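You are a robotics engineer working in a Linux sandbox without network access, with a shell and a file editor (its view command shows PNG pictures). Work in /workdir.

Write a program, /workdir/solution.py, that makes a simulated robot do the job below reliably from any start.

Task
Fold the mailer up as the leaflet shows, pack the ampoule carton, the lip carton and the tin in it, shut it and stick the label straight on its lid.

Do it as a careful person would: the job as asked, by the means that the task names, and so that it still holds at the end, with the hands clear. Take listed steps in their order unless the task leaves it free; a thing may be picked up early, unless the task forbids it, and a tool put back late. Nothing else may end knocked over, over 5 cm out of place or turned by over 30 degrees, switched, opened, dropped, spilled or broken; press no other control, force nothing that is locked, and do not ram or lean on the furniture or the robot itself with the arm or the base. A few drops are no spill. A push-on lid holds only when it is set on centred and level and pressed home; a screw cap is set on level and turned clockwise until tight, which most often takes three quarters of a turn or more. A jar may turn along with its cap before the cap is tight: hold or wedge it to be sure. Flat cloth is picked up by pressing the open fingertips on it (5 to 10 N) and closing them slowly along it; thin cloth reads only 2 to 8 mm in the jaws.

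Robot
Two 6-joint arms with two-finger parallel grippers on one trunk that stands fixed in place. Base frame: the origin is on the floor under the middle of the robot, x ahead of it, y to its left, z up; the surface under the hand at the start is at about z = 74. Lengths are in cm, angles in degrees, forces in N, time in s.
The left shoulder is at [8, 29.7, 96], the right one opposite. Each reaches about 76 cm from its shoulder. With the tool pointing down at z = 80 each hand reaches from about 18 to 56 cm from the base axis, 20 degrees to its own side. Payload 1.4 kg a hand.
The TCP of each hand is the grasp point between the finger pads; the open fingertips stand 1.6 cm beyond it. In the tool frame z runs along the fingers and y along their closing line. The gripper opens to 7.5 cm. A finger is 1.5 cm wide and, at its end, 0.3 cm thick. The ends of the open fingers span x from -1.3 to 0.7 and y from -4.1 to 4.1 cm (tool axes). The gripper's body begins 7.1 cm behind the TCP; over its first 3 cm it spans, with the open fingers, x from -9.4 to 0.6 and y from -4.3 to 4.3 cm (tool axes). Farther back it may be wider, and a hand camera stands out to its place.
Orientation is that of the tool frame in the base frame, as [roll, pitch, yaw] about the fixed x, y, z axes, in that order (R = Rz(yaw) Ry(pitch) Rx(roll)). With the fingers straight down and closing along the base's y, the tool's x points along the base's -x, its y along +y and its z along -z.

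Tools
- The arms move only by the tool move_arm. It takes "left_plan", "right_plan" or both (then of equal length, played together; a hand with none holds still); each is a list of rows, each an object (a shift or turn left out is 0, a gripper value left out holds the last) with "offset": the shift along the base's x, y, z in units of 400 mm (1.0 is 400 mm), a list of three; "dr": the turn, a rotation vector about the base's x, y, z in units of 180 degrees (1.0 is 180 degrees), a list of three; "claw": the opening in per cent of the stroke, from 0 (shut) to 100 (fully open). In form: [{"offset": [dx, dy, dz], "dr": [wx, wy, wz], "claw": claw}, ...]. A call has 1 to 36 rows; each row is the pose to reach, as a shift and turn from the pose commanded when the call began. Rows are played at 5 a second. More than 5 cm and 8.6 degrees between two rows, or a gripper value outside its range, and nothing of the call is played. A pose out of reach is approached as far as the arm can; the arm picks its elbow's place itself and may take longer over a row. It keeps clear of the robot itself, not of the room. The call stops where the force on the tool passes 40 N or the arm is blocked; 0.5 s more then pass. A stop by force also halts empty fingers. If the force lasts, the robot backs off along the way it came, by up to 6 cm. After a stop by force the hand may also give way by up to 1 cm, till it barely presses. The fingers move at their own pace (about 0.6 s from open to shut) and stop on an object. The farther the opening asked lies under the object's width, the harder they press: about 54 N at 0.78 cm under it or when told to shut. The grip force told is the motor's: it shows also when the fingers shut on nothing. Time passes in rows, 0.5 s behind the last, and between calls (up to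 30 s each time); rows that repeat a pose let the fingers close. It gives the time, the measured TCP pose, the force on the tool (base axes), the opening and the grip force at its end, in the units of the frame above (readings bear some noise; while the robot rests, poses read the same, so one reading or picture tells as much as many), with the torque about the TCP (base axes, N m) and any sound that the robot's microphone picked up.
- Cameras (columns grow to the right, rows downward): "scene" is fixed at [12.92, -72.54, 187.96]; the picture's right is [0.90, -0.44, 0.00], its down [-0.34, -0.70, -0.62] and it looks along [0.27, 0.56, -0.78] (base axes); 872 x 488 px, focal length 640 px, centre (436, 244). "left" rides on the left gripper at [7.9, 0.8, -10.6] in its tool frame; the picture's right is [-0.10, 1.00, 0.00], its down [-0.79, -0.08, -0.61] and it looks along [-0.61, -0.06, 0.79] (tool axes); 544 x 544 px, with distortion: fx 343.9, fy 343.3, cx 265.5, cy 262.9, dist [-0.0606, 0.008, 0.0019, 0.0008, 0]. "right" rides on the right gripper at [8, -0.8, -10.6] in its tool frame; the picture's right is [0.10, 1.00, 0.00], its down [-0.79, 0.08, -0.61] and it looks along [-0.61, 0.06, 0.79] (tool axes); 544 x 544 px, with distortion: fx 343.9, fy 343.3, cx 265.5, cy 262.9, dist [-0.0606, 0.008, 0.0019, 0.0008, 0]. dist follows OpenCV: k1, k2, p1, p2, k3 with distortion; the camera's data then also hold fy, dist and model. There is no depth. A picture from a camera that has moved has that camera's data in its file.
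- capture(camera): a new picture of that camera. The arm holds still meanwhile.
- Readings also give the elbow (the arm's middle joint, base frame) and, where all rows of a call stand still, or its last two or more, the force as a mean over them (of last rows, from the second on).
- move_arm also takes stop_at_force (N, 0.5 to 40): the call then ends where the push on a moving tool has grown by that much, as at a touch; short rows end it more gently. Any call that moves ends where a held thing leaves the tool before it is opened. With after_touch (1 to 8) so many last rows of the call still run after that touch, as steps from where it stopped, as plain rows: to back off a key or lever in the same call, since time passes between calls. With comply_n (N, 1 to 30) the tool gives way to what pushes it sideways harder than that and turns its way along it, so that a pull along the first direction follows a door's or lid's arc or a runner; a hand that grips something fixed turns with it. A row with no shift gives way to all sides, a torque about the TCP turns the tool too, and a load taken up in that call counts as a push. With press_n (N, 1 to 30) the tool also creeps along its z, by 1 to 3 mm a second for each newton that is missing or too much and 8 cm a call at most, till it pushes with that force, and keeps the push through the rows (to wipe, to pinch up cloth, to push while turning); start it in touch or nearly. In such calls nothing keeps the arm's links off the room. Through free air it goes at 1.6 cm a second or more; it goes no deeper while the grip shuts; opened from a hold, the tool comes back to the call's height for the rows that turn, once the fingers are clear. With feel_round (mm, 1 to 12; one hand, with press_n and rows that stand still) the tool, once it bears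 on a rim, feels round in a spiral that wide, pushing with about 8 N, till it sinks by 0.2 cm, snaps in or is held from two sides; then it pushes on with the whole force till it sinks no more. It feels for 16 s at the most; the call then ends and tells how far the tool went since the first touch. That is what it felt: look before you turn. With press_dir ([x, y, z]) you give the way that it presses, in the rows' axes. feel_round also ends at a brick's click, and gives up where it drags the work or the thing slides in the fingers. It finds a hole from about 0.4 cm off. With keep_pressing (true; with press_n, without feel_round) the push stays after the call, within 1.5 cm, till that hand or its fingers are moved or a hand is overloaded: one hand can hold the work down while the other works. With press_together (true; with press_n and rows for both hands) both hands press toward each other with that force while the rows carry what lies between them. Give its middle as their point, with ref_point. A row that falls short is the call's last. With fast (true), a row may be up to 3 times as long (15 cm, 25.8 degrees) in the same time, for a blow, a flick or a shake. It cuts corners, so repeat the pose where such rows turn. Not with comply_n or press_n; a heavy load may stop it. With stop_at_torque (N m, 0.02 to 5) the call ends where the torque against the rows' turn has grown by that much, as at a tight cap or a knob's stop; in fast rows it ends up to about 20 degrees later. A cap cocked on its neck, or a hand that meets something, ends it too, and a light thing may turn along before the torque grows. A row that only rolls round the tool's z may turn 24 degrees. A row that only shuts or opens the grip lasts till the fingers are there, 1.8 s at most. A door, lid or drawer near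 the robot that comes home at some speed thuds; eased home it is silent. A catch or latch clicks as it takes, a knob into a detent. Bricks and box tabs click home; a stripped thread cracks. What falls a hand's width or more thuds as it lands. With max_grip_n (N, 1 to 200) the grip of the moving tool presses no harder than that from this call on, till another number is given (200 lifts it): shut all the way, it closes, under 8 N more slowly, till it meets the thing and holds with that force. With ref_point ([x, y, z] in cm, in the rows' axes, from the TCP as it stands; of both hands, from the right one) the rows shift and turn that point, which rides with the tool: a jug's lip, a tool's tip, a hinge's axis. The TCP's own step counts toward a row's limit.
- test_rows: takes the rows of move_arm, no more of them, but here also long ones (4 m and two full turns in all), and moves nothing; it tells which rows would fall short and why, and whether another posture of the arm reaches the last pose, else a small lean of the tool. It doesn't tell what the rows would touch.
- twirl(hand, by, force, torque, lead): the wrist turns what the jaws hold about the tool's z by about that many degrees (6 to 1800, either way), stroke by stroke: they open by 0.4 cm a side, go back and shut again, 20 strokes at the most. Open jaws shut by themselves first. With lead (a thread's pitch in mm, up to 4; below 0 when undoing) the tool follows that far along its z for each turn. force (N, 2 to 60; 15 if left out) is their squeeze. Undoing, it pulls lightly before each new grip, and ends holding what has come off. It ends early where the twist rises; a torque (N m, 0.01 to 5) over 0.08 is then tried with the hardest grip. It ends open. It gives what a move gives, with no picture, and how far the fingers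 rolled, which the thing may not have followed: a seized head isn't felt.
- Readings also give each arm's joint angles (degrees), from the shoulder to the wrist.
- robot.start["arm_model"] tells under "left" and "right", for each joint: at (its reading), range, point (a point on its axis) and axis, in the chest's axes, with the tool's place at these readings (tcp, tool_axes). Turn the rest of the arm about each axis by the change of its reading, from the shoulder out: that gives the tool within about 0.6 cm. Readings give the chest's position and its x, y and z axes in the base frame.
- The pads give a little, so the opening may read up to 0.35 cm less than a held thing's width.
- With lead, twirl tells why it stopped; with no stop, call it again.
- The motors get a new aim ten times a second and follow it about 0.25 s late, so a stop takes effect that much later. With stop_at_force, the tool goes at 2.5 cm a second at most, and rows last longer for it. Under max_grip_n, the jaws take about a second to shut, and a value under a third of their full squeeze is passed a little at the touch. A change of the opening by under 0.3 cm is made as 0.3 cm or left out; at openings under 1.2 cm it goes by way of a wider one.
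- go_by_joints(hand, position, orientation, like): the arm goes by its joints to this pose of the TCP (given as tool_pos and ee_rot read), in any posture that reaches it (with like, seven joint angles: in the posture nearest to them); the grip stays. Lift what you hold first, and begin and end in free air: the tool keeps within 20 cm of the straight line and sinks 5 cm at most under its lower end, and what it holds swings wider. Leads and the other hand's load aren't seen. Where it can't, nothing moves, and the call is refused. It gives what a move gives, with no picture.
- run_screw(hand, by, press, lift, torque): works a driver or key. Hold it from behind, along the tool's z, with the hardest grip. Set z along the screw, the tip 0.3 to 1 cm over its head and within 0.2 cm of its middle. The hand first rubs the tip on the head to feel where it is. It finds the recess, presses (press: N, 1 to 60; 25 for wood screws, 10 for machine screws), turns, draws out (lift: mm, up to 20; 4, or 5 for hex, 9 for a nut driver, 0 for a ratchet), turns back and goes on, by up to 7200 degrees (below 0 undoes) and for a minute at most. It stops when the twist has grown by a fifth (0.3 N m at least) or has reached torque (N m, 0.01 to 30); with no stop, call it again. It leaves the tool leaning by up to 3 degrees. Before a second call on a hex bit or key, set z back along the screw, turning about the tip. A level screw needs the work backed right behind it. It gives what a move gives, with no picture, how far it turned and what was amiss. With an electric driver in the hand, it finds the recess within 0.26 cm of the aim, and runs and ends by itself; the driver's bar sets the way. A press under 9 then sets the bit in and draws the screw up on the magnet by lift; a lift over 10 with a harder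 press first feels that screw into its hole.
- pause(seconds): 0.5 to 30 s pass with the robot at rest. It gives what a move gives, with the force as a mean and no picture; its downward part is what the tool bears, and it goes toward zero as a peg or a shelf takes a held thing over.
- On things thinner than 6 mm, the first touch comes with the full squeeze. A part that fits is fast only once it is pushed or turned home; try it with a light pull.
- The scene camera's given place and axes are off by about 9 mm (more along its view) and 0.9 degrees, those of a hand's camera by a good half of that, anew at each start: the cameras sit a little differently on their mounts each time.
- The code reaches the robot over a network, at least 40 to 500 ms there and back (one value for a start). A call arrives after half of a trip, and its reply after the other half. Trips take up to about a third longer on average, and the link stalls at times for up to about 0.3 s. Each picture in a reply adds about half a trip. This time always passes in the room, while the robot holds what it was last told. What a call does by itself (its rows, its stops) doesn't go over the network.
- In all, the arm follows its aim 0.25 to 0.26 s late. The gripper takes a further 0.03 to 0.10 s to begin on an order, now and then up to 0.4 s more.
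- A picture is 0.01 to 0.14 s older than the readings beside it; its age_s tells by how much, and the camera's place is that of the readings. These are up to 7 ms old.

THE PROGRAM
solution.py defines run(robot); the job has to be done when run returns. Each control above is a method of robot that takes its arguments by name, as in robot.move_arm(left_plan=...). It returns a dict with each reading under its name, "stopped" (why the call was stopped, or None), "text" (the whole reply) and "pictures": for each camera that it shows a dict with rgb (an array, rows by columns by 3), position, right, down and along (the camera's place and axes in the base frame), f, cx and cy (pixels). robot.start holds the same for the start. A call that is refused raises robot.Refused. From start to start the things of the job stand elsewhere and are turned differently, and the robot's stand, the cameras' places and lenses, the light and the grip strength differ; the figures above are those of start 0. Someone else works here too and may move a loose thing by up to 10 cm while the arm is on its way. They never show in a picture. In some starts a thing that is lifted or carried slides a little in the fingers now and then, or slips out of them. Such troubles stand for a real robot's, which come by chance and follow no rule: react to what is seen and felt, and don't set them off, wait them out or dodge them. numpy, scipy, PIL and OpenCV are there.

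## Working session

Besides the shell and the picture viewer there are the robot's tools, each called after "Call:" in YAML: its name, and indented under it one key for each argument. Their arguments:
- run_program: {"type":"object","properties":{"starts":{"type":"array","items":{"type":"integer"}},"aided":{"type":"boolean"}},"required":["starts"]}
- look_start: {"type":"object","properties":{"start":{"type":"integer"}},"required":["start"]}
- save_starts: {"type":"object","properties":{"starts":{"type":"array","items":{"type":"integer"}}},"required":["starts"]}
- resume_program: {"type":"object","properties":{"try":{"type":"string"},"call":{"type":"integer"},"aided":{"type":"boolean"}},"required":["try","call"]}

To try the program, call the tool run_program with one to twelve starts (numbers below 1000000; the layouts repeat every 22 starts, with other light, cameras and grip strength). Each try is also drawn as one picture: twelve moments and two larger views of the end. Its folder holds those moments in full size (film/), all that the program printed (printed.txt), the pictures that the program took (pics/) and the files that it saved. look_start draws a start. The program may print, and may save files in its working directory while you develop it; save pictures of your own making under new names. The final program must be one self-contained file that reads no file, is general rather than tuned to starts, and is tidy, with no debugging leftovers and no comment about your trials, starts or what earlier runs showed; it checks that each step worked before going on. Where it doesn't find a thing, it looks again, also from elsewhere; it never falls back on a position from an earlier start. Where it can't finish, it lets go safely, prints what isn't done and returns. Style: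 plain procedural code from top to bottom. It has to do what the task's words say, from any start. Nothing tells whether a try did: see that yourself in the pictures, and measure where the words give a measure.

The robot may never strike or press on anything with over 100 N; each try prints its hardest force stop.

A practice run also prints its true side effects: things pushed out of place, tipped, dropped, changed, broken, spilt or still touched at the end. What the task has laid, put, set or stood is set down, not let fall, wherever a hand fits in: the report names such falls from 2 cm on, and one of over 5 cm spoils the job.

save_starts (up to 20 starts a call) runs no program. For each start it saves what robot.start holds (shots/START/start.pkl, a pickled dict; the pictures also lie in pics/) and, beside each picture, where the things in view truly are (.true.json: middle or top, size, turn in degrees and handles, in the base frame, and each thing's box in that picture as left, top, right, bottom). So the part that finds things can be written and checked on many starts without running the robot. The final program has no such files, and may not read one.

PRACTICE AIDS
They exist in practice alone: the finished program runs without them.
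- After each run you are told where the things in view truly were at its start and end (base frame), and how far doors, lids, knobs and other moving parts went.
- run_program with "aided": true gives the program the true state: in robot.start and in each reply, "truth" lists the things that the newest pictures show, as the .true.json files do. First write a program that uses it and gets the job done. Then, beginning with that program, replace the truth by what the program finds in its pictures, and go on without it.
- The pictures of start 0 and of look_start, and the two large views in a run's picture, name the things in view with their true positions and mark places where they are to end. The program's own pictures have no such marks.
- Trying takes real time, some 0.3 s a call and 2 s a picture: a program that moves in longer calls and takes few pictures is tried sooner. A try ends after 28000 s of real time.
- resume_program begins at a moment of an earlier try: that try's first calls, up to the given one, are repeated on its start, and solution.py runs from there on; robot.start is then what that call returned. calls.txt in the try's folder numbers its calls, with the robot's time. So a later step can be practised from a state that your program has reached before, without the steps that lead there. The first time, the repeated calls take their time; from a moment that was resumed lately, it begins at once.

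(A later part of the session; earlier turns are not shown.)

View /workdir/v/a.png

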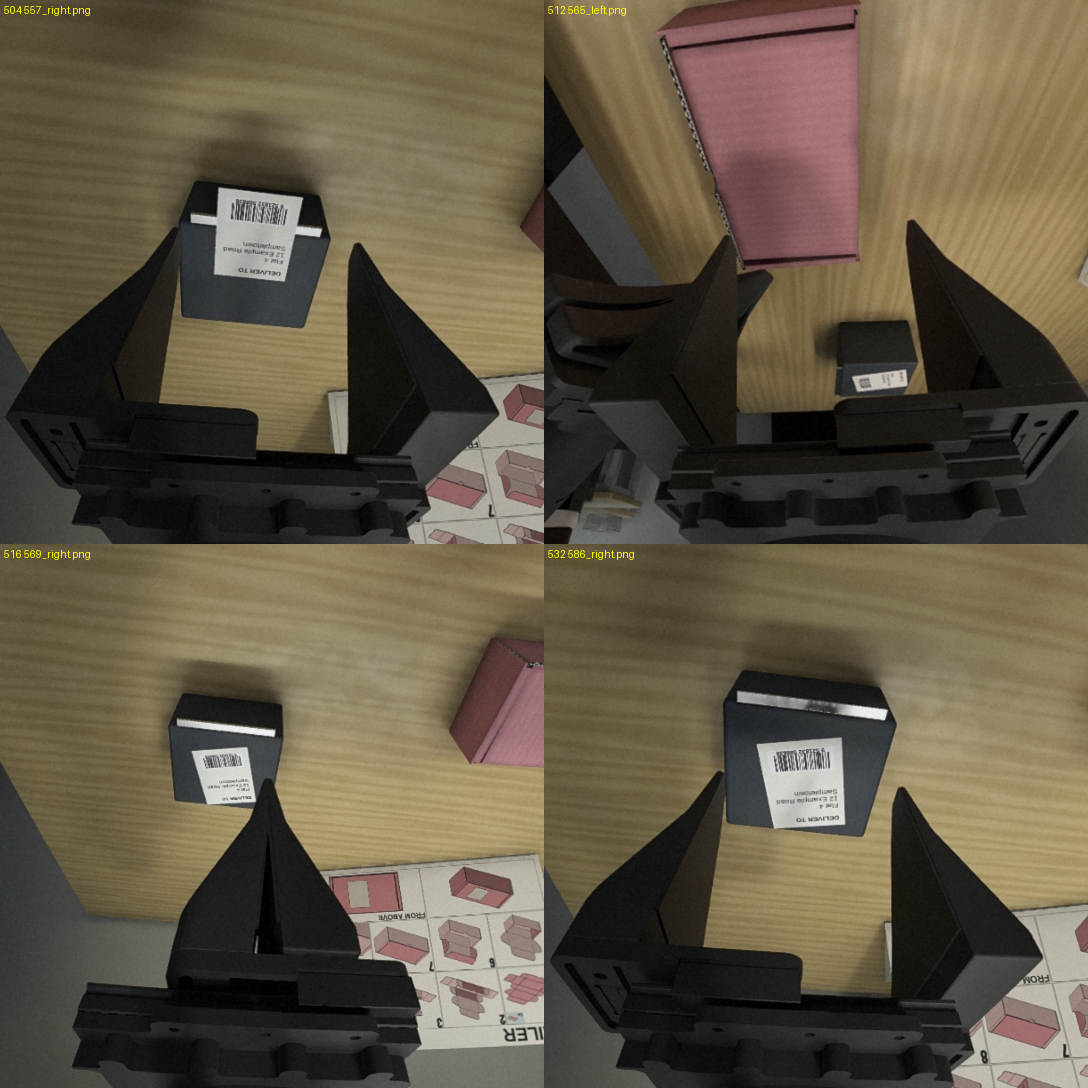

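```bash
cd /workdir && cat src/45_walls.py; for k in 8 9 19 16 4; do echo "start $k"; grep -E "roll_side|click" runs/080_start$k/log.txt | grep -v TRAVEL | cut -c1-200 | grep -B2 -A2 click; done
```

```text
# ---------------------------------------------------------------- the back wall and the double side walls

def back_wall_ways(hand, start, end):
    """The fingers take the standing back ear from above and turn with it round the back wall's hinge."""
    def way(angle, gap=0.0, back_off=0.0):
        R = tool(0, max(angle - start, 2 * back_off))
        pinch = np.array([EAR_U + 0.2, FLOOR_V, CARD / 2]) + about(X, angle) @ (0, 4.9, 2.9)
        return at(hand, pinch + (1.2 - back_off) * R[:, 2], R, gap)
    return SimpleNamespace(take=[way(start, 4, 7), way(start, 4, 4), way(start, 4)],
                           carry=[way(angle) for angle in np.linspace(start, end, 9)],
                           back=[way(angle) for angle in np.linspace(end, 0.5 * (end - 5), 4)],
                           leave=[way(0.5 * (end - 5), 4), way(0.5 * (end - 5), 4, 7)])


def back_wall_path(hand):
    return joined(back_wall_ways(hand, min(S.folds['back wall'], 27), 63)) + joined(back_wall_ways(hand, 27, 86))


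def raise_back_wall(hand):
    """Raises the back wall in two goes, as the wrist cannot turn far enough in one, and keeps hold of it."""
    hold_down(OTHER[hand], [(3, -1), (5, -1), (1, -1)], back_wall_path(hand), [{'back wall': angle} for angle in (30, 60, 75, 88)], (0, 0, -8))
    for end in (63, 86)[int(S.folds['back wall'] > 18):]:
        stroke(hand, back_wall_ways(hand, S.folds['back wall'], end).take[:1], cm=2.5)
        look(hand, {'back wall': (S.folds['back wall'],)}, STILL if end < 80 else NUDGED)
        ways = back_wall_ways(hand, S.folds['back wall'], end)
        stroke(hand, ways.take, cm=2)
        pinch(hand, 'back ear', 40)
        stroke(hand, ways.carry, degrees=5)
        if end < 80:
            stroke(hand, ways.back)
            grip(hand, 4)
            stroke(hand, ways.leave, cm=2.5)
        S.folds['back wall'] = end if end > 80 else 26
    let_go(OTHER[hand])


def lift_side_flap(hand):
    S.unsure = side_of(hand)[:3]
    postures = [tool(0, forward, yaw) for yaw in (0, 15) for forward in (5, 12, 18)]
    pry_up(hand, hand + ' inner wall', Flap(np.array([17.5, 0, 0]), X, FLAP_U - 17.5), postures, [(3, 0), (5, 0), (1, 0)])
    stroke(hand, [shifted(S.aim[hand], 5 * Z)], cm=2.5, settle=0)
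    let_go(OTHER[hand])


# The hand that rolls a side wall keeps at this place along it, with its fingers tilted forward, clear of the lid's wing.
ROLL_V, ROLL_TILT = 3.2, 45


def roll_ways(hand, tilt):
    """The shut fingers raise the side flap; then one holds the outer wall while the other leads the inner wall down."""
    flap = Flap(np.array([FLOOR_U, ROLL_V, 0]), X, FLAP_U - FLOOR_U)

    def behind(angle, radius, lean, gap):
        R = tool(lean, np.interp(angle, (25, 72), (tilt, ROLL_TILT)))
        return at(hand, round_hinge(flap, angle, radius, lowest=0.65), R, gap, finger=Z)

    def astride(outer, inner):
        across = np.array(inner) - outer
        R = tool(np.degrees(np.arctan2(across[1], -across[0])), ROLL_TILT)
        return at(hand, ((outer[0] + inner[0]) / 2, ROLL_V, (outer[1] + inner[1]) / 2), R, length(across))
    return SimpleNamespace(
        enter=[behind(25, 18, 45, 0), behind(0, 16, 45, 0), behind(0, 12, 45, 0)],
        carry=[behind(20, 11.3, 50, 0), behind(40, 10.8, 58, 2.5), behind(55, 10.6, 62, 5), behind(72, 10.6, 62, 7.3),
               behind(88, 10.6, 62, 7.3), astride((10.5, 3.6), (7.2, 10.2))],
        roll=[astride((10.45, 3.6), (6.1, 8.8)), astride((10.45, 3.6), (5.7, 7.1)), astride((10.45, 3.6), (6, 5.4)),
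              astride((10.45, 3.4), (6.8, 3.7)), seating_way(hand, 3.4), seating_way(hand, 1.5)])


def seating_way(hand, gap, down=0, lean=0):
    """The fingers lie astride the double wall, so low down that the palm comes onto its top. A lean swings their tips outward."""
    u = FLOOR_U + 0.1 - max(gap, 0.9) / 2 + 0.09 * lean
    return at(hand, (u, ROLL_V, 1.4 if down else 2), tool(-lean, ROLL_TILT), gap, (0, 0, -down))


def seating_steps():
    """Opening, squeeze, push and lean of the tries at seating the tabs: these slide in only while they are held lightly."""
    steps = [(0, 200, 0, 0)]
    for squeeze in (7, 11, 5, 15):
        steps += [(1.5, 200, 6, 0), (0, squeeze, 4, 0), (0, squeeze, 26, 0), (1.4, 200, 27, 0), (0.92, 200, 27, 0), (0.5, 200, 27, 0)]
        if squeeze > 10:
            steps += [(1.5, 200, 6, 6), (1.5, 200, 26, 6), (1.5, 200, 26, 0), (0, 200, 0, 0), (1.4, 200, 0, 0), (0.92, 200, 0, 0), (0.92, 200, 24, 0)]
    return steps


def roll_strokes(hand):
    return hand, [joined(roll_ways(hand, tilt)) for tilt in (28, 18)]


def plan_roll(hand, other):
    return choose(hand, lambda tilt: joined(roll_ways(hand, tilt)), obstacles(without=side_of(hand)), other, tilt=(28, 24, 20, 15))['tilt']


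def roll_side(hand, tilt):
    """The palm presses on the rolled wall while the fingers, squeezing lightly, bring its tabs over the floor's slots."""
    parts = side_of(hand)
    S.unsure = parts[:3] + ['back wall', 'right back ear'] * (hand == 'left')
    travel(hand, roll_ways(hand, tilt).enter[0])
    look(hand)
    ways, clicks = roll_ways(hand, tilt), S.clicks
    stroke(hand, ways.enter, cm=1.8)
    stroke(hand, ways.carry + ways.roll)
    S.folds.update(zip(parts, (48, 35, 55)))
    S.bears_at[hand] = PALM
    for gap, squeeze, down, lean in seating_steps():
        if S.clicks == clicks:
            stroke(hand, [seating_way(hand, gap, down, lean)], cm=0.7, settle=2 if gap else 6, max_grip_n=squeeze)
    if S.clicks > clicks:
        S.latched.add(hand)
    stroke(hand, [seating_way(hand, 1.4, 5)], max_grip_n=200)
    S.bears_at[hand] = 0
    if hand not in S.latched:
        raise Failed(f'the tabs of the {hand} wall did not click home')
    S.folds.update(zip(parts, (90, 90, 90, 90, 90)))
    S.unsure = []


def build_left_wall():
    """The right hand holds the back wall up by its ear until the left side wall holds it."""
    survey()
    make_room(unfit_for_left_wall, strokes=[('right', [back_wall_path('right')]), roll_strokes('left')])
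    if edge_height('left inner wall') < RAISED:
        lift_side_flap('left')
    S.unsure = ['back wall', 'right back ear']
    raise_back_wall('right')
    stroke('right', [S.aim['right']._replace(push=-9 * Z)])
    roll_side('left', plan_roll('left', standing('right')))
    stroke('right', [shifted(S.aim['right'], 0)])
    grip('right', 3)
    here = S.aim['right']
    stroke('right', [shifted(here, 3 * Z - 4 * here.R[:, 2]), shifted(here, 8 * Z - 6 * here.R[:, 2])], cm=2)
    release('left', back=8)
    look('right', {'back wall': (87,), 'right back ear': (90,)})


def build_right_wall():
    survey()
    make_room(unfit_for_right_wall, unfit_for_lid, strokes=[roll_strokes('right')])
    if edge_height('right inner wall') < RAISED:
        lift_side_flap('right')
    tilt = plan_roll('right', None)
    hold_side_wall('left', joined(roll_ways('right', tilt)))
    roll_side('right', tilt)
    release('left')
    release('right', back=8)
    look('right')


def fold_next():
    """Takes the next step of folding the box. Tells whether there was one left."""
    ears = [(hand, end) for end in ('front', 'back') for hand in HANDS[::-1] if S.folds[f'{hand} {end} ear'] < 68 and not S.latched]
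    if S.folds['front wall'] < 74:
        fold_front_wall()
    elif ears:
        (fold_front_ear if ears[0][1] == 'front' else fold_back_ear)(ears[0][0])
    elif 'left' not in S.latched:
        build_left_wall()
    elif 'right' not in S.latched:
        build_right_wall()
    else:
        return False
    return True
start 8
#235 roll_side l tip 10.3 2.6 1.1 err 0.3 -0.6 -0.3 F 1 -3 27 g0.93 | 36.8,-0.5,-99 t0 lbe:90 lfe:90 liw:107 low:90 lwT:73 rbe:90 rfe:92
#236 roll_side l tip 9.9 2.8 1.3 err 0.1 -0.4 -0.1 F 2 -3 25 g1.41 | 36.8,-0.5,-99 t0 lbe:90 lfe:91 liw:101 low:90 lwT:78 rbe:90 rfe:92
   TEXT  ['heard: click, click'] [-2.0, 1.5, 24.5] [-2.0, 0.1, 13.5]
#237 roll_side l tip 10.2 2.8 1.4 err 0.2 -0.4 -0.0 F 1 -2 24 g0.96 | 36.8,-0.5,-99 t0 lbe:90 lfe:90 liw:99 low:90 lwT:81 rbe:90 rfe:92
#238 roll_side l tip 9.7 3.3 1.9 err -0.1 0.1 0.5 F 1 -2 3 g1.34 | 36.8,-0.5,-99 t0 lbe:90 lfe:90 liw:99 low:90 lwT:80 rbe:90 rfe:92
--
#299 roll_side r tip 9.3 4.5 3.7 err -0.7 1.3 2.3 F -0 -0 8 g1.54 | 36.8,15.2,-89 t0 lbe:90 lfe:90 liw:102 low:90 lwT:78 rbe:91 rfe:91 riw:94 row:90 rwT:76
#300 roll_side r tip 9.8 3.9 1.8 err -0.1 0.7 0.4 F -3 1 23 g1.57 | 36.8,15.2,-89 t0 lbe:90 lfe:90 liw:102 low:90 lwT:78 rbe:89 rfe:90 riw:99 row:89 rwT:74
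   TEXT stopped in row 2 (right hand): the held thing left the tool; the commanded pose is now the measured one ['heard: click, click'] [1.2, 0.4, -0.3] [2.7, 4.5, 3.6]
#302 roll_side r tip 9.8 3.9 1.5 err 0.0 0.7 0.1 F 3 -2 26 g1.38 | 37.0,15.3,-88 t0 lbe:90 lfe:90 liw:102 low:90 lwT:78 rbe:90 rfe:90 riw:89 row:90 rwT:91
#303 roll_side r tip 9.2 4.1 2.2 err -0.5 0.9 0.8 F -4 3 4 g1.38 | 37.0,15.3,-88 t0 lbe:90 lfe:90 liw:102 low:90 lwT:78 rbe:90 rfe:90 riw:88 row:90 rwT:91
start 9
#278 roll_side l tip 9.1 4.4 2.1 err -0.6 1.2 0.7 F -0 3 5 g1.52 | 36.6,-6.1,-92 t0 lbe:90 lfe:90 liw:106 low:90 lwT:70 rbe:87 rfe:92
#279 roll_side l tip 9.4 4.4 2.1 err -0.6 1.2 0.7 F -5 4 2 g0.96 | 36.5,-6.1,-92 t0 lbe:90 lfe:90 liw:110 low:90 lwT:69 rbe:87 rfe:92
   TEXT  ['heard: click, click'] [0.8, 0.5, 27.9] [-0.5, -1.2, 9.0]
#280 roll_side l tip 9.9 3.7 0.9 err -0.1 0.5 -0.5 F 0 1 28 g0.96 | 36.5,-6.1,-92 t0 lbe:90 lfe:90 liw:91 low:90 lwT:89 rbe:87 rfe:92
#281 roll_side l tip 9.2 4.2 1.9 err -0.5 1.0 0.5 F -1 1 3 g1.26 | 36.5,-6.1,-92 t0 lbe:90 lfe:90 liw:90 low:90 lwT:89 rbe:87 rfe:92
--
#351 roll_side r tip 10.1 3.7 1.9 err 0.2 0.5 0.5 F 1 -2 26 g1.04 | 37.9,9.8,-81 t0 lbe:90 lfe:90 liw:92 low:90 lwT:89 rbe:91 rfe:91 riw:110 row:90 rwT:69
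#352 roll_side r tip 10.3 3.7 1.8 err 0.3 0.5 0.4 F 1 -2 26 g0.89 | 37.9,9.8,-81 t0 lbe:90 lfe:90 liw:92 low:90 lwT:89 rbe:90 rfe:90 riw:106 row:90 rwT:74
   TEXT  ['heard: click, click'] [0.7, -0.9, 11.6] [-2.1, -2.0, 5.9]
#353 roll_side r tip 9.4 4.1 2.3 err -0.3 0.9 0.9 F 2 -2 6 g1.52 | 37.9,9.8,-81 t0 lbe:90 lfe:90 liw:92 low:90 lwT:89 rbe:90 rfe:90 riw:99 row:90 rwT:80
#354 roll_side r tip 9.4 4.1 2.3 err -0.3 0.9 0.9 F 2 -3 6 g1.52 | 37.9,9.8,-81 t0 lbe:90 lfe:90 liw:92 low:90 lwT:89 rbe:90 rfe:90 riw:99 row:90 rwT:80
start 19
#219 roll_side l tip 9.7 3.8 2.0 err -0.2 0.6 0.6 F -1 0 2 g0.91 | 38.0,-0.5,-103 t0 lbe:90 lfe:90 liw:108 low:90 lwT:72 rbe:89 rfe:91
#220 roll_side l tip 9.9 3.2 1.3 err -0.1 -0.0 -0.1 F -1 -2 23 g0.92 | 38.0,-0.5,-103 t0 lbe:90 lfe:90 liw:106 low:90 lwT:75 rbe:89 rfe:91
   TEXT  ['heard: click, click'] [-1.9, 1.1, 23.0] [-0.8, -0.5, 10.5]
#221 roll_side l tip 9.5 3.3 1.3 err -0.2 0.1 -0.1 F 1 -2 23 g1.41 | 38.0,-0.5,-103 t0 lbe:90 lfe:91 liw:97 low:90 lwT:82 rbe:89 rfe:91
#222 roll_side l tip 9.3 3.7 1.8 err -0.4 0.5 0.4 F 0 -1 3 g1.41 | 38.0,-0.5,-103 t0 lbe:90 lfe:91 liw:96 low:90 lwT:83 rbe:89 rfe:91
--
#276 roll_side r tip 9.2 4.5 3.7 err -0.5 1.3 1.7 F -4 3 0 g1.86 | 38.1,12.4,-90 t0 lbe:90 lfe:90 liw:98 low:90 lwT:82 rbe:90 rfe:90 riw:80 row:90 rwT:85
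#277 roll_side r tip 9.7 4.5 3.7 err -0.3 1.3 1.7 F 2 -1 3 g0.87 | 38.1,12.4,-90 t0 lbe:90 lfe:90 liw:98 low:90 lwT:82 rbe:90 rfe:90 riw:108 row:90 rwT:72
   TEXT  ['heard: click, click'] [0.0, -0.2, 10.6] [-2.6, -3.9, 10.5]
#278 roll_side r tip 10.0 3.6 1.9 err 0.3 0.4 0.5 F 4 -3 10 g1.58 | 38.1,12.4,-90 t0 lbe:90 lfe:90 liw:98 low:90 lwT:82 rbe:90 rfe:90 riw:90 row:90 rwT:90
#279 roll_side r tip 10.0 3.6 2.0 err 0.2 0.4 0.6 F 1 1 6 g1.57 | 38.1,12.4,-90 t0 lbe:90 lfe:90 liw:98 low:90 lwT:82 rbe:90 rfe:90 riw:90 row:90 rwT:90
start 16
#261 roll_side l tip 9.6 3.6 2.0 err -0.4 0.4 0.6 F -3 1 -0 g0.89 | 38.6,-2.2,-101 t0 lbe:90 lfe:90 liw:105 low:90 lwT:75 rbe:89 rfe:93
#262 roll_side l tip 9.7 3.0 1.3 err -0.3 -0.2 -0.1 F -3 -0 22 g0.89 | 38.6,-2.1,-101 t0 lbe:90 lfe:90 liw:105 low:90 lwT:75 rbe:88 rfe:93
   TEXT  ['heard: click, click'] [-1.7, -0.4, 21.0] [1.2, 0.8, 6.9]
#263 roll_side l tip 9.4 3.1 1.3 err -0.4 -0.1 -0.1 F -1 -2 21 g1.37 | 38.6,-2.1,-101 t0 lbe:90 lfe:90 liw:90 low:90 lwT:89 rbe:88 rfe:93
#264 roll_side l tip 9.3 3.6 1.8 err -0.4 0.4 0.4 F 1 -2 3 g1.37 | 38.6,-2.1,-101 t0 lbe:90 lfe:90 liw:90 low:90 lwT:89 rbe:89 rfe:93
--
#323 roll_side r tip 9.2 4.6 3.7 err -0.5 1.4 1.7 F 0 0 3 g1.73 | 40.6,12.7,-89 t0 lbe:90 lfe:90 liw:92 low:90 lwT:88 rbe:90 rfe:92 riw:84 row:90 rwT:82
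#324 roll_side r tip 9.3 4.6 3.8 err -0.7 1.4 1.8 F 1 -0 3 g1.3 | 40.7,12.7,-89 t0 lbe:90 lfe:90 liw:92 low:90 lwT:88 rbe:91 rfe:92 riw:100 row:90 rwT:72
   TEXT  ['heard: click, click'] [0.3, 0.5, 11.6] [-2.6, -2.5, 10.9]
#325 roll_side r tip 9.3 3.7 1.9 err -0.3 0.5 0.5 F 2 -3 11 g1.44 | 40.7,12.8,-89 t0 lbe:90 lfe:90 liw:92 low:90 lwT:88 rbe:90 rfe:90 riw:97 row:90 rwT:82
#326 roll_side r tip 9.4 3.8 2.0 err -0.4 0.6 0.6 F -1 2 6 g1.46 | 40.7,12.8,-89 t0 lbe:90 lfe:90 liw:92 low:90 lwT:88 rbe:90 rfe:90 riw:97 row:90 rwT:82
start 4
#214 roll_side l tip 9.9 3.2 1.5 err -0.1 -0.0 0.1 F 1 -2 25 g1.08 | 37.6,2.3,-102 t0 lbe:91 lfe:91 liw:109 low:90 lwT:69 rbe:87 rfe:92
#215 roll_side l tip 10.0 3.2 1.5 err 0.0 -0.0 0.1 F 1 -1 23 g0.87 | 37.6,2.3,-102 t0 lbe:90 lfe:90 liw:108 low:90 lwT:72 rbe:88 rfe:92
   TEXT  ['heard: click, click'] [0.5, 1.9, 3.0] [-0.2, -0.3, 10.6]
#216 roll_side l tip 9.5 3.6 2.0 err -0.2 0.4 0.6 F 2 0 3 g1.45 | 37.6,2.3,-102 t0 lbe:90 lfe:90 liw:93 low:90 lwT:86 rbe:88 rfe:92
#217 roll_side l tip 9.5 3.6 1.9 err -0.3 0.4 0.5 F 2 -1 3 g1.45 | 37.6,2.3,-102 t0 lbe:90 lfe:90 liw:93 low:90 lwT:86 rbe:88 rfe:92
--
#279 roll_side r tip 9.6 3.4 1.4 err -0.4 0.2 -0.0 F -2 2 23 g0.85 | 39.3,13.9,-89 t0 lbe:90 lfe:90 liw:94 low:90 lwT:87 rbe:90 rfe:90 riw:104 row:90 rwT:76
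#280 roll_side r tip 9.6 3.4 1.3 err -0.4 0.2 -0.1 F -0 -0 21 g0.87 | 39.3,13.9,-89 t0 lbe:90 lfe:90 liw:94 low:90 lwT:87 rbe:90 rfe:90 riw:104 row:90 rwT:76
   TEXT  ['heard: click, click'] [0.2, -0.9, 13.6] [-0.1, -0.4, 6.7]
#281 roll_side r tip 9.1 3.7 1.9 err -0.6 0.5 0.5 F 0 -0 7 g1.52 | 39.2,13.9,-89 t0 lbe:90 lfe:90 liw:94 low:90 lwT:87 rbe:90 rfe:90 riw:90 row:90 rwT:89
#282 roll_side r tip 9.1 3.8 2.0 err -0.6 0.6 0.6 F -2 3 5 g1.52 | 39.2,13.9,-89 t0 lbe:90 lfe:90 liw:94 low:90 lwT:87 rbe:90 rfe:90 riw:90 row:90 rwT:89
```

```bash
cd /workdir && cat src/10_arm.py
```

```text
"""Folds the mailer, packs the three goods in it, shuts it and sticks the label on its lid.

Lengths are in cm, angles in degrees and forces in N. Places on the mailer are given as
(u, v, z): u along the floor to the right, v toward the lid, z above the table. A hand's
strokes are written as for the right hand, and mirrored in u for the left.
"""
import re
from collections import namedtuple
from itertools import dropwhile, product
from types import SimpleNamespace

import cv2
import numpy as np
from scipy.optimize import least_squares
from scipy.spatial import cKDTree
from scipy.spatial.transform import Rotation

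HANDS = ('left', 'right')
OTHER = {'left': 'right', 'right': 'left'}
OUTWARD = {'left': -1, 'right': 1}
TABLE = 74.0
X, Y, Z = np.eye(3)
S = SimpleNamespace()


class Failed(Exception):
    """A step that could not be done."""


# ---------------------------------------------------------------- geometry

def about(axis, degrees):
    return Rotation.from_rotvec(np.multiply.outer(degrees, axis), degrees=True).as_matrix()


def turn_between(a, b):
    """The rotation vector, in degrees, that takes orientation a to b."""
    return Rotation.from_matrix(b @ np.swapaxes(a, -1, -2)).as_rotvec(degrees=True)


def turned(vector):
    return Rotation.from_rotvec(vector, degrees=True).as_matrix()


def cos_sin(degrees):
    return np.cos(np.radians(degrees)), np.sin(np.radians(degrees))


def wrap(degrees, period=360):
    return (degrees + period / 2) % period - period / 2


def length(vectors):
    return np.linalg.norm(vectors, axis=-1)


# ---------------------------------------------------------------- the arms

LIMITS = np.array([[-148, 173], [-88, 118], [22, 175], [-88, 88], [2, 178], [-118, 118]], float)
STIFFNESS = np.array([80, 80, 80, 10, 10, 10.0])
JOINT_FRICTION = np.array([0.3, 0.9, 0.55, 0.45, 0.4, 0.4])
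TOOL_DOWN = np.diag([-1.0, 1.0, -1.0])
FINGERTIP = 1.6
WRIST_TO_TIP = np.array([4.4, 0, 16.63 + FINGERTIP])
FULL_GAP, PALM, MOST_STRAIN = 7.5, 8.7, 19.5
BEAM, SHOULDER_RADIUS = (16.3, 88.7), 6.5


def row_of_balls(link, first, last, radius, count):
    return [(link, *centre, radius) for centre in np.linspace(first, last, count)]


# Link (upper arm, forearm, wrist, hand), centre in that link's frame and radius.
ARM_BALLS = np.array(
    row_of_balls(0, (0, 0, 13), (0, 0, 26.4), 4.2, 3)
    + row_of_balls(1, (0, 0, 0), (2.3, 0, 6), 5.5, 2)
    + row_of_balls(1, (4, 0, 7), (21, 0, 5), 3.2, 6)
    + row_of_balls(1, (24.6, 0, 6), (24.6, 0, 6), 4.6, 1)
    + row_of_balls(1, (26.5, -4, 6), (26.5, 4, 6), 1.6, 2)
    + row_of_balls(2, (8, -2, 1), (8, -2, 1), 2.2, 1)
    + row_of_balls(2, (0.4, 0, 6), (4.5, 0, 2.6), 2.9, 3)
    + row_of_balls(2, (5, 0, 0), (7.2, 0, -1.2), 2.8, 2)
    + row_of_balls(2, (7.5, 0, 1), (7.5, 0, 2.4), 2.6, 2)
    + row_of_balls(3, (-4.4, 0, -19.6), (-4.4, 0, -13.6), 3.0, 3)
    + row_of_balls(3, (-8, -2.9, -10.2), (-0.8, -2.9, -10.2), 1.6, 4)
    + row_of_balls(3, (-8, 2.9, -10.2), (-0.8, 2.9, -10.2), 1.6, 4)
    + row_of_balls(3, (-8, 0, -10.2), (-0.8, 0, -10.2), 1.6, 2)
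    + row_of_balls(3, (1, 0, -13.1), (6, 0, -13.1), 1.2, 3)
    + row_of_balls(3, (8.5, 0, -13), (8.5, 0, -13), 2.2, 1))
# A finger and its link as balls: centre from the fingertip, and radius.
FINGER_BALLS = np.array([(0, 0.15, -0.5, 0.5), (-0.4, 0.3, -2, 0.7), (0, 0.5, -4, 0.7), (-2.3, 0.5, -4, 0.7),
                         (-0.2, 0.8, -6.6, 0.9), (-2.2, 0.8, -6.6, 0.9), (-4.2, 0.8, -6.6, 0.9), (-4.2, 3.1, -8, 0.8)])

NO_LOAD = np.zeros((0, 4))
# An arm's error: the offsets of its six joints, and a shift and a turn of the fingertips in the base frame.
NO_ERROR = np.zeros(12)

# A waypoint: the middle between the fingertips, the tool's axes, the push and the opening.
Way = namedtuple('Way', 'p R push gap')


def shoulder(hand):
    return np.array([6, -30.0 * OUTWARD[hand], 96])


def joints_for(hand, p, R):
    """Joint angles for stacks of fingertip poses; an elbow angle of zero marks those out of reach."""
    side = -OUTWARD[hand]
    wrist = p - R @ WRIST_TO_TIP - shoulder(hand)
    azimuth = np.degrees(np.arctan2(wrist[:, 1], wrist[:, 0]))
    pitch, roll, spin = Rotation.from_matrix(about(Z, -azimuth) @ R @ TOOL_DOWN).as_euler('YXZ', degrees=True).T
    out = length(wrist[:, :2]) - 2 + 7.4 * cos_sin(pitch)[1]
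    up = wrist[:, 2] + 7.4 * cos_sin(pitch)[0]
    upper, fore = 26.4, np.hypot(24.5, 6)
    cosine = (out ** 2 + up ** 2 - upper ** 2 - fore ** 2) / (2 * upper * fore)
    bend = np.arccos(np.clip(cosine, -1, 1))
    second = np.degrees(np.arctan2(out, up) - np.arctan2(fore * np.sin(bend), upper + fore * np.cos(bend)))
    third = np.degrees(bend + np.arctan2(6, 24.5)) - 100 * np.maximum(cosine - 1, 0)
    return np.column_stack([-side * azimuth, second, third, pitch - second - third + 180, 90 + side * roll, side * spin])


def link_frames(hand, q, error):
    """Origins and axes of the upper arm, the forearm, the wrist and the fingertips."""
    side, q = -OUTWARD[hand], q + error[:6]
    swing = about(Z, -side * q[:, 0])
    upper = swing @ about(Y, q[:, 1])
    fore = upper @ about(Y, q[:, 2] - 90)
    wrist = fore @ about(Y, q[:, 3] - 90)
    tool = wrist @ about(X, side * (q[:, 4] - 90)) @ about(Z, side * q[:, 5]) @ TOOL_DOWN
    root = shoulder(hand) + error[6:9] + swing @ [2, 0, 0]
    elbow = root + upper @ [0, 0, 26.4]
    joint = elbow + fore @ [24.5, 0, 6] + wrist @ [0, 0, -7.4]
    return np.stack([root, elbow, joint, joint + tool @ WRIST_TO_TIP], 1), np.stack([upper, fore, wrist, turned(error[9:]) @ tool], 1)


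def tip_poses(hand, q, error=NO_ERROR):
    origins, axes = link_frames(hand, q, error)
    return origins[:, 3], axes[:, 3]


def joints_of(hand, ways, error=NO_ERROR):
    return joints_for(hand, np.array([w.p for w in ways]) - error[6:9], turned(-error[9:]) @ np.array([w.R for w in ways])) - error[:6]


def as_true(hand, way):
    """Where the fingertips truly are when they read like this."""
    p, R = tip_poses(hand, joints_of(hand, [way]), S.error[hand])
    return way._replace(p=p[0], R=R[0])


def as_read(hand, way):
    p, R = tip_poses(hand, joints_of(hand, [way], S.error[hand]))
    return way._replace(p=p[0], R=R[0])


def yielding(hand, q):
    """By how many degrees each joint gives way to one newton on the hand, along each axis."""
    def point(joints):
        p, R = tip_poses(hand, joints)
        return p - S.bears_at[hand] * R[:, :, 2]
    levers = np.stack([point(q + nudge) - point(q) for nudge in 0.01 * np.eye(6)], 1) / np.radians(0.01) / 100
    return np.degrees(levers / STIFFNESS[:, None])


def loaded_joints(hand, ways):
    """The joint angles of the waypoints, those to command so that the soft joints give their push, and the strain of that.

    An arm that trails its command by too much is stopped as blocked, so a push is cut down to what the arm can give.
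    """
    q, push = joints_of(hand, ways, S.error[hand]), np.array([w.push for w in ways])
    if not push.any():
        return q, q, 0.0
    give = np.einsum('njk,nk->nj', yielding(hand, q), push)
    (p, R), (pushed, bent) = tip_poses(hand, q), tip_poses(hand, q + give)
    strain = np.maximum(length(turn_between(R, bent)), 1.47 * length(pushed - p))
    return q, q + give * (MOST_STRAIN / np.maximum(strain, MOST_STRAIN))[:, None], strain.max()


def limit_margin(q):
    return min((q - LIMITS[:, 0]).min(), (LIMITS[:, 1] - q).min())


def arm_balls(hand, q, gaps, error):
    """Centres (row, ball, xyz) and radii of the balls that fill the arm, then its fingers, then what they hold."""
    origins, axes = link_frames(hand, q, error)
    link = ARM_BALLS[:, 0].astype(int)
    centres = [origins[:, link] + np.einsum('nbij,bj->nbi', axes[:, link], ARM_BALLS[:, 1:4])]
    for side in (-1, 1):
        local = (FINGER_BALLS[:, :3] + np.multiply.outer(gaps, Y / 2)[:, None]) * (1, side, 1)
        centres.append(origins[:, 3:] + np.einsum('nij,nbj->nbi', axes[:, 3], local))
    load = S.load[hand]
    centres.append(origins[:, 3:] + np.einsum('nij,bj->nbi', axes[:, 3], load[:, :3]))
    return np.concatenate(centres, 1), np.r_[ARM_BALLS[:, 4], FINGER_BALLS[:, 3], FINGER_BALLS[:, 3], load[:, 3]]


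def between(a, b, share):
    return Way(a.p + share * (b.p - a.p), turned(share * turn_between(a.R, b.R)) @ a.R,
               a.push + share * (b.push - a.push), a.gap + share * (b.gap - a.gap))


def steps_between(a, b, cm, degrees):
    return max(1, int(np.ceil(max(length(b.p - a.p) / cm, length(turn_between(a.R, b.R)) / degrees,
                                  length(b.push - a.push) / 8, abs(b.gap - a.gap) / (1.2 * cm)))))


def filled(plans, cm, degrees):
    """The hands' waypoints with steps between them, in equal number for each hand."""
    dense = {hand: [ways[0]] for hand, ways in plans.items()}
    for k in range(1, len(next(iter(plans.values())))):
        count = max(steps_between(ways[k - 1], ways[k], cm, degrees) for ways in plans.values())
        for hand, ways in plans.items():
            dense[hand] += [between(ways[k - 1], ways[k], (i + 1) / count) for i in range(count)]
    return dense


# ---------------------------------------------------------------- moving

def reading(hand):
    """The fingertips' pose as the robot reads it."""
    R = Rotation.from_euler('xyz', S.reply[hand + '_ee_rot'], degrees=True).as_matrix()
    return Way(S.reply[hand + '_tool_pos'] + FINGERTIP * R[:, 2], R, np.zeros(3), S.reply[hand + '_finger_gap'])


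def felt(hand):
    """The push of the fingertips, from how far the joints lag behind their command."""
    now, sent = joints_of(hand, [reading(hand), S.sent[hand]])
    return np.linalg.lstsq(yielding(hand, now[None])[0], sent - now - S.lead[hand] * JOINT_FRICTION)[0]


def stay(hand):
    """The hand is to stay where it has got to, without pushing."""
    S.aim[hand], S.lead[hand] = as_true(hand, reading(hand))._replace(gap=S.sent[hand].gap), np.zeros(6)


def commands(hand, ways):
    """Poses to command for these waypoints, ahead of them by the load and by the joints' friction."""
    q = loaded_joints(hand, ways)[1]
    if limit_margin(q[1:]) < -3:
        raise Failed(f'the {hand} hand cannot reach a place')
    leads = [S.lead[hand]]
    for step in np.diff(q, axis=0):
        leads.append(np.clip(leads[-1] + step / 0.25, -1, 1))
    S.lead[hand] = leads[-1]
    q = np.clip(q + np.array(leads) * JOINT_FRICTION, LIMITS[:, 0] + 0.5, LIMITS[:, 1] - 0.5)
    poses = [Way(p, R, np.zeros(3), w.gap) for p, R, w in zip(*tip_poses(hand, q), ways)]
    return [S.sent[hand]] + poses[1:]


def row_for(origin, way):
    shift = way.p - origin.p - FINGERTIP * (way.R[:, 2] - origin.R[:, 2])
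    return {'offset': (shift / 40).tolist(), 'dr': (turn_between(origin.R, way.R) / 180).tolist(),
            'claw': float(np.clip(100 * way.gap / FULL_GAP, 0, 100))}


def shortfalls():
    """For each hand that fell short in the last call: the row, and by how many centimetres and degrees."""
    found = re.findall(r'(left|right) hand out of reach.*?row (\d+).*?short by ([\d.]+) cm and ([\d.]+)', S.reply['text'])
    return {hand: (int(row), float(cm), float(degrees)) for hand, row, cm, degrees in found}


def cut_short(last, row, cm, degrees):
    """The pose that a hand was sent to in place of a row that it could not take."""
    step = row_for(last, row)
    size, miss = max((40 * length(step['offset']), cm), (18 * length(step['dr']), degrees / 10))
    return between(last, row, max(1 - miss / max(size, 0.01), 0))._replace(gap=row.gap)


def move(plans, cm=3.5, degrees=7, settle=1, carrying=False, **options):
    """Takes the hands through their waypoints together. Tells whether they got there.

    Card that slides off a finger, a jolt or a row that falls a little short also ends a call. The hands then go on,
    unless a thing that is being carried may be lost.
    """
    dense = filled({hand: [S.aim[hand], *ways] for hand, ways in plans.items()}, cm, degrees)
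    rows = {hand: commands(hand, ways) for hand, ways in dense.items()}
    rows = {hand: ways + ways[-1:] * settle for hand, ways in rows.items()}
    patience = 8
    while len(rows[next(iter(rows))]) > 1:
        rows = filled({hand: [S.sent[hand], *ways[1:]] for hand, ways in rows.items()}, 4.6, 8.3)
        S.reply = S.robot.move_arm(**{hand + '_plan': [row_for(ways[0], w) for w in ways[1:37]]
                                      for hand, ways in rows.items()}, **options)
        S.clicks += S.reply['text'].count('click')
        stopped, short = S.reply['stopped'] or '', shortfalls()
        played = min([36, len(rows[next(iter(rows))]) - 1] + [row for row, _, _ in short.values()])
        if stopped:
            row = re.search(r'row (\d+)', stopped)
            played = max(int(row[1]) - 2, 0) if row else 0
            patience -= 9 if carrying or not row else 1 if 'left the tool' in stopped else 3 if 'force' in stopped else 5
            rows = {hand: rows.get(hand, [S.sent[hand]] * len(rows[next(iter(rows))])) for hand in HANDS}
            S.sent = {hand: reading(hand)._replace(gap=rows[hand][played + 1].gap) for hand in HANDS}
            gently = filled({hand: [S.sent[hand], rows[hand][played + 1]] for hand in HANDS}, 1.2, 4)
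            rows = {hand: ways[:played] + gently[hand] + ways[played + 2:] for hand, ways in rows.items()}
        else:
            S.sent.update({hand: ways[played] for hand, ways in rows.items()})
            for hand, (_, short_cm, short_degrees) in short.items():
                S.sent[hand] = cut_short(*rows[hand][played - 1:played + 1], short_cm, short_degrees)
                patience -= 9 if short_cm > 3.5 or short_degrees > 9 else 0.3 + 0.5 * short_cm
        if patience < 0:
            S.wariness = min(S.wariness + 0.6 * bool(short), 1.2)
            for hand in rows:
                stay(hand)
            return False
        rows = {hand: ways[played:] for hand, ways in rows.items()}
    S.aim.update({hand: ways[-1] for hand, ways in plans.items()})
    return True


def together(plans, cm=1.2, **options):
    if not move(plans, cm, **options):
        raise Failed('a hand was stopped on its way')


def stroke(hand, ways, cm=1.2, **options):
    together({hand: ways}, cm, **options)


def grip(hand, gap, force=200, wait=0):
    stroke(hand, [S.aim[hand]._replace(gap=gap)], cm=FULL_GAP, settle=1 + round(5 * wait), max_grip_n=force)


def true_up(hand):
    """In free air a hand rests where it is sent. If it does not, a row was cut short, and the command is put right."""
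    p, R = tip_poses(hand, joints_of(hand, [reading(hand)]) + S.lead[hand] * JOINT_FRICTION)
    if length(p[0] - S.sent[hand].p) > 0.6 or length(turn_between(R[0], S.sent[hand].R)) > 2.5:
        S.sent[hand] = S.sent[hand]._replace(p=p[0], R=R[0])
        stroke(hand, [S.aim[hand]])


def forget_load(hand):
    S.held.pop(hand, None)
    S.load[hand] = NO_LOAD


def shifted(way, shift):
    return way._replace(p=way.p + shift, push=np.zeros(3))
```

```bash
cd /workdir && awk '/== .*take_good_tin/{f=1} /== .*fold_lid_flaps/{f=0} f' runs/080_start12/log.txt | cut -c1-200 | grep -v "fit \|cap " | head -60; cat src/50_pack.py
```

```text
== 356_take_good_tin t=605.1
  plan tin ('left', (35, 0), 0, 0) take 0.0 lay [ 0. 90.  0.]
   sight tin 1 (array([ 47.28,  40.52, 134.44]), 0.4) (array([ 47.6,  40.3, -95. ]), 75.2) in -31.9
#360 take_good l tip 37.6 10.2 3.5 err -0.1 0.0 0.4 F -1 -0 3 g7.42 | 38.1,2.6,-89 t0 lbe:90 low:90 lwT:86 rbe:90 rfe:90 riw:90 row:90 rwT:89
#361 take_good l tip 37.6 10.2 1.4 err -0.1 -0.0 0.4 F -1 1 2 g7.42 | 38.1,2.6,-89 t0 lbe:90 low:90 lwT:86 rbe:90 rfe:90 riw:90 row:90 rwT:89
#362 take_good l tip 37.6 10.1 1.3 err -0.1 -0.1 0.3 F -1 -0 2 g0.0 | 38.1,2.6,-89 t0 lbe:90 low:90 lwT:86 rbe:90 rfe:90 riw:90 row:90 rwT:89
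PRINT Trying again, as the left hand missed the tin.
#363 back_off l tip 37.6 10.3 1.6 err -0.0 0.1 0.3 F 1 2 -2 g0.0 | 38.1,2.6,-89 t0 lbe:90 low:90 lwT:86 rbe:90 rfe:90 riw:90 row:90 rwT:89
#363 back_off r tip 29.4 -7.7 20.3 err -0.0 0.0 -0.0 F -1 2 2 g7.46 | 38.1,2.6,-89 t0 lbe:90 low:90 lwT:86 rbe:90 rfe:90 riw:90 row:90 rwT:89
#364 back_off l tip 37.5 7.7 11.0 err -0.2 0.4 0.6 F 0 -0 -3 g0.0 | 38.1,2.6,-89 t0 lbe:90 low:90 lwT:86 rbe:90 rfe:90 riw:90 row:90 rwT:89
#366 true_up l tip 30.5 -4.1 26.5 err -0.1 0.1 0.5 F 1 2 1 g7.5 | 38.1,2.6,-89 t0 lfe:90 liw:94 low:90 lwT:86 rbe:90 rfe:90 riw:90 row:90 rwT:89
   label True [ 55.37 -28.4  -77.42] [ 55.8 -28.7 -79. ]
   sight tin 6 (array([56.28, 37.86, 26.28]), 0.4) (array([ 57. ,  38.3, -94. ]), 75.2) in -28.8
== 377_take_good_tin t=643.2
  plan tin ('left', (35, 0), 0, 0) take 0.0 lay [ 0. 90.  0.]
   sight tin 1 (array([ 56.85,  38.36, 202.81]), 0.4) (array([ 57. ,  38.3, -94. ]), 75.2) in -29.3
#381 take_good l tip 35.2 19.6 3.0 err 0.1 -0.2 -0.2 F -1 -4 2 g7.5 | 38.1,2.6,-89 t0 lbe:90 low:90 rbe:90 rfe:90 riw:90 row:90 rwT:89
#382 take_good l tip 35.1 19.5 0.7 err 0.0 -0.3 -0.2 F -0 1 2 g7.5 | 38.1,2.6,-89 t0 lbe:90 low:90 rbe:90 rfe:90 riw:90 row:90 rwT:89
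#383 take_good l tip 35.2 19.6 0.6 err 0.0 -0.2 -0.4 F -2 1 2 g5.45 | 38.1,2.6,-89 t0 lbe:90 low:90 rbe:90 rfe:90 riw:90 row:90 rwT:89
   TEXT stopped in row 6 (left hand): the held thing left the tool; the commanded pose is now the measured one [] [4.7, 0.7, 0.8] [0.1, -0.1, 0.2]
#384 take_good l tip 35.0 19.7 9.4 err -0.1 -0.1 -0.1 F 1 5 1 g1.93 | 38.1,2.6,-89 t0 lbe:90 lwT:86 rbe:90 rfe:90 riw:90 row:90 rwT:89
PRINT Trying again, as a hand was stopped on its way.
#385 back_off l tip 35.1 19.6 9.3 err 0.0 -0.0 -0.0 F 0 0 1 g3.73 | 38.1,2.6,-89 t0 lbe:90 lwT:86 rbe:90 rfe:90 riw:90 row:90 rwT:89
#385 back_off r tip 29.6 -7.7 20.0 err -0.0 0.0 0.0 F 1 -0 -1 g7.46 | 38.1,2.6,-89 t0 lbe:90 lwT:86 rbe:90 rfe:90 riw:90 row:90 rwT:89
#386 back_off l tip 35.1 19.8 18.3 err 0.1 0.1 -0.1 F -0 0 -2 g3.73 | 38.1,2.6,-89 t0 lbe:90 rbe:90 rfe:90 riw:90 row:90 rwT:89
   label True [ 55.43 -28.41 -77.87] [ 55.8 -28.7 -79. ]
   sight tin 6 (array([56.14, 37.94, 38.81]), 0.4) (array([ 56.9,  38.3, -96. ]), 75.2) in -28.9
== 398_take_good_tin t=684.4
  plan tin ('left', (35, 0), 0, 0) take 0.0 lay [ 0. 90.  0.]
   sight tin 1 (array([56.75, 38.39, 85.05]), 0.4) (array([ 56.9,  38.3, -96. ]), 75.2) in -29.4
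#402 take_good l tip 35.3 19.4 3.0 err 0.2 -0.3 -0.2 F -1 1 2 g7.5 | 38.1,2.6,-89 t0 lbe:90 low:90 rbe:90 rfe:90 riw:90 row:90 rwT:89
#403 take_good l tip 35.4 19.4 0.9 err 0.2 -0.2 -0.1 F 1 1 2 g7.5 | 38.1,2.6,-89 t0 lbe:90 low:90 rbe:90 rfe:90 riw:90 row:90 rwT:89
#404 take_good l tip 35.4 19.5 0.8 err 0.2 -0.2 -0.2 F -1 -0 2 g5.5 | 38.1,2.6,-89 t0 lbe:90 low:90 rbe:90 rfe:90 riw:90 row:90 rwT:89
#405 take_good l tip 35.5 19.5 9.2 err 0.3 -0.2 -0.3 F -1 2 -2 g5.5 | 38.1,2.6,-89 t0 lbe:90 lwT:86 rbe:90 rfe:90 riw:90 row:90 rwT:89
== 405_lay_good_left_tin t=703.7
#407 true_up l tip -0.4 1.0 9.8 err -0.4 0.3 0.2 F 1 0 -0 g5.5 | 38.1,2.6,-89 t0 bw:89 fw:89 liw:94 lwT:86 rfe:90 riw:90 row:90 rwT:89
#409 lay_good l tip -0.1 0.7 5.4 err -0.1 0.0 0.1 F -0 -1 1 g5.5 | 38.1,2.6,-89 t0 bw:89 fw:89 liw:94 lwT:86 rbe:90 rfe:90 riw:90 row:90 rwT:89
#410 lay_good l tip 0.1 0.4 4.0 err 0.1 -0.3 0.0 F 1 -0 4 g5.5 | 38.1,2.6,-89 t0 bw:89 fw:89 lfe:90 liw:94 low:90 lwT:86 riw:90 row:90 rwT:89
#411 lay_good l tip 0.1 0.4 3.9 err 0.1 -0.3 -0.1 F 1 -1 3 g6.37 | 38.1,2.6,-89 t0 bw:89 fw:89 lfe:90 liw:94 low:90 lwT:86 riw:90 row:90 rwT:89
#412 lay_good l tip -0.2 0.8 10.7 err -0.2 0.1 0.6 F 0 -1 -2 g6.37 | 38.1,2.6,-89 t0 bw:89 fw:89 liw:94 lwT:86 riw:90 row:90 rwT:89
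   sight tin 1 (array([ 38.95,   2.7 , 151.28]), 3.5) (array([  38.9,    2.7, -133. ]), 78.3) in 2.2


# ---------------------------------------------------------------- packing

STACK_V = 0.7


def stack_height():
    return CARD + sum(GOODS[name][2] for name in S.packed)


def inside_by(name, pose):
    """By how much one of the goods keeps within the room that the lid's flaps leave in the box."""
    u, v, _ = ((placed(pose, body_of(name, 0)) - placed(S.mailer, np.zeros(3))) @ about(Z, S.mailer[2])).T
    return min(8.6 - abs(u).max(), v.min() + 4.4, 5.9 - v.max())


def sighting(views, name):
    """Where these views show one of the goods, in the box or outside it: its pose and the height of its underside; or None."""
    for bottom in (stack_height(), TRAY_FLOOR):
        pose = find_good(views, name, bottom)
        if pose is not None and (inside_by(name, pose) > -3) == (bottom != TRAY_FLOOR):
            return pose, bottom
    return None


def search_for(name, views):
    seen = sighting(views, name)
    if not seen:
        arrive({'left': at('left', (4, -1, 17), tool(12, 0, 0, 90), FULL_GAP), 'right': parked('right', FULL_GAP)})
        seen = sighting([look('left')], name) or sighting(look_from(LOOKOUTS + FURTHER_LOOKOUTS), name)
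    if not seen:
        raise Failed(f'the {name} is not to be seen')
    return seen


def on_thing(hand, pose, bottom, hold, tilt, gap, up=0.0, down=0.0):
    """A waypoint with the fingers across a thing's width. The hold is the hand's lean and its place along the thing."""
    R = about(X, tilt) @ tool(hold[0], spin=90)
    place = (hold[1], -0.6 * up * np.tan(np.radians(tilt)), bottom + 0.3 + dip(R) + 2.4 * abs(R[2, 1]) + up)
    return at(hand, place, R, gap, (0, 0, -down), pose=pose)


def taking_ways(hand, name, pose, bottom, hold, turn, tilt):
    wide = min(GOODS[name][1] + 1.8, FULL_GAP)
    return [on_thing(hand, pose + (0, 0, turn), bottom, hold, tilt, gap, up)
            for gap, up in ((wide, 8), (wide, 2.2), (wide, 0), (0, 0), (0, 8.5))]


def laying_ways(hand, name, hold, turn, tilt):
    width, level = GOODS[name][1], stack_height()
    pose = np.array([*placed(S.mailer, (0, STACK_V, 0))[:2], S.mailer[2] + turn])
    return [on_thing(hand, pose, level, hold, tilt, gap, up, down) for gap, up, down in
            ((width, 9 - level, 0), (width, 1.2, 0), (width, -0.15, 2), (width + 0.8, 0, 0), (width + 0.8, 9.5 - level, 0))]


def plan_laying(hand, name, hold):
    """The least trouble that laying a thing in the box can be with this hold, and the turn and tilt for that."""
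    long, wide = GOODS[name][:2]
    turns = (0, -10, 10, 180, 170, 190) if long > wide else (90, 270, 0, 180, 45, 315)
    cloud, other = obstacles(without=['clutter']), swept(OTHER[hand], [parked(OTHER[hand], FULL_GAP)])
    return min((trouble(hand, laying_ways(hand, name, hold, turn, tilt), cloud, other) + 0.2 * abs(tilt) + 0.25 * abs(wrap(turn, 45)), turn, tilt)
               for turn, tilt in product(turns, (0, 6, -6, 12, -12)))


def plan_taking(name, pose, bottom):
    """The hand, the hold, and the turn and tilt for taking a thing, that are the least trouble from here into the box."""
    long, wide = GOODS[name][:2]
    cloud, options = obstacles(without=['clutter']), []
    for hand, hold in product(HANDS, product((25, 35, 45, 15, 0), {0, 0.33 * (long - wide)})):
        if hand == 'left' or min(options)[0] > 25:
            take = min((trouble(hand, taking_ways(hand, name, pose, bottom, hold, turn, tilt), cloud, None) + 0.6 * abs(tilt), turn, tilt)
                       for turn, tilt in product(range(0, 360, 180 if long > wide else 30), (0, 7, -7)))
            if take[0] < 1000:
                take = (take[0] + plan_laying(hand, name, hold)[0] + 0.5 * hold[1] + 0.02 * abs(hold[0] - 25), *take[1:])
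            options.append((take[0], hand, hold, *take[1:]))
    if min(options)[0] >= 1000:
        raise Failed(f'the {name} is out of reach')
    return min(options)[1:]


def take_good(name, pose, bottom):
    """Looks at the thing again from right above it, as it may have been moved, and picks it up."""
    long, wide = GOODS[name][:2]
    for _ in range(3):
        hand, hold, turn, tilt = plan_taking(name, pose, bottom)
        arrive({hand: taking_ways(hand, name, pose, bottom, hold, turn, tilt)[0], OTHER[hand]: parked(OTHER[hand], FULL_GAP)})
        seen = sighting([picture(hand)], name)
        if not seen:
            raise Failed(f'the {name} is no longer where it was')
        change, bottom = np.r_[seen[0][:2] - pose[:2], wrap(seen[0][2] - pose[2], 180) * (long > wide)], seen[1]
        pose = pose + change
        if (abs(change) < (2, 2, 8)).all():
            break
    ways = taking_ways(hand, name, pose, bottom, hold, turn, tilt)
    stroke(hand, ways[:2], cm=2.5, settle=0)
    stroke(hand, ways[2:3], cm=0.8)
    grip(hand, 0, force=22, wait=0.6)
    if abs(reading(hand).gap - wide) > 0.7:
        raise Failed(f'the {hand} hand missed the {name}')
    S.held[hand], S.taken_along = hold, ways
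    S.load[hand] = np.c_[np.outer(np.linspace(-1, 1, 3) * (long - wide) / 2 - hold[1], about(Y, hold[0])[:, 0]), np.full(3, wide / 2)]
    stroke(hand, ways[4:], cm=2, carrying=True)


def lost_good(hand):
    return reading(hand).gap < 3.6 or 'left the tool' in (S.reply.get('stopped') or '')


def lay_good(hand, name):
    hold = S.held[hand]
    turn, tilt = plan_laying(hand, name, hold)[1:]
    travel(hand, laying_ways(hand, name, hold, turn, tilt)[0]._replace(gap=0), carrying=True)
    look(hand)
    if lost_good(hand):
        raise Failed(f'the {name} slipped out of the {hand} hand')
    ways = laying_ways(hand, name, hold, turn, tilt)
    stroke(hand, [way._replace(gap=0) for way in ways[:2]], cm=2, carrying=True)
    stroke(hand, [ways[2]._replace(gap=0)], cm=0.5, settle=2, carrying=True)
    forget_load(hand)
    grip(hand, ways[3].gap)
    stroke(hand, ways[3:], cm=2)
    return look(hand)


def pack_next():
    """Lays the next of the goods on the stack in the box. Tells whether there was one left."""
    if len(S.packed) == len(GOODS):
        return False
    name = list(GOODS)[len(S.packed)]
    if not S.held:
        seen = search_for(name, S.views)
        if inside_by(name, seen[0]) > 0:
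            S.packed.append(name)
            return True
        if not S.packed:
            make_room(unfit_for_lid)
        take_good(name, *seen)
    if inside_by(name, search_for(name, [lay_good(next(iter(S.held)), name)])[0]) < 0:
        raise Failed(f'the {name} does not lie well in the box')
    S.packed.append(name)
    return True
```

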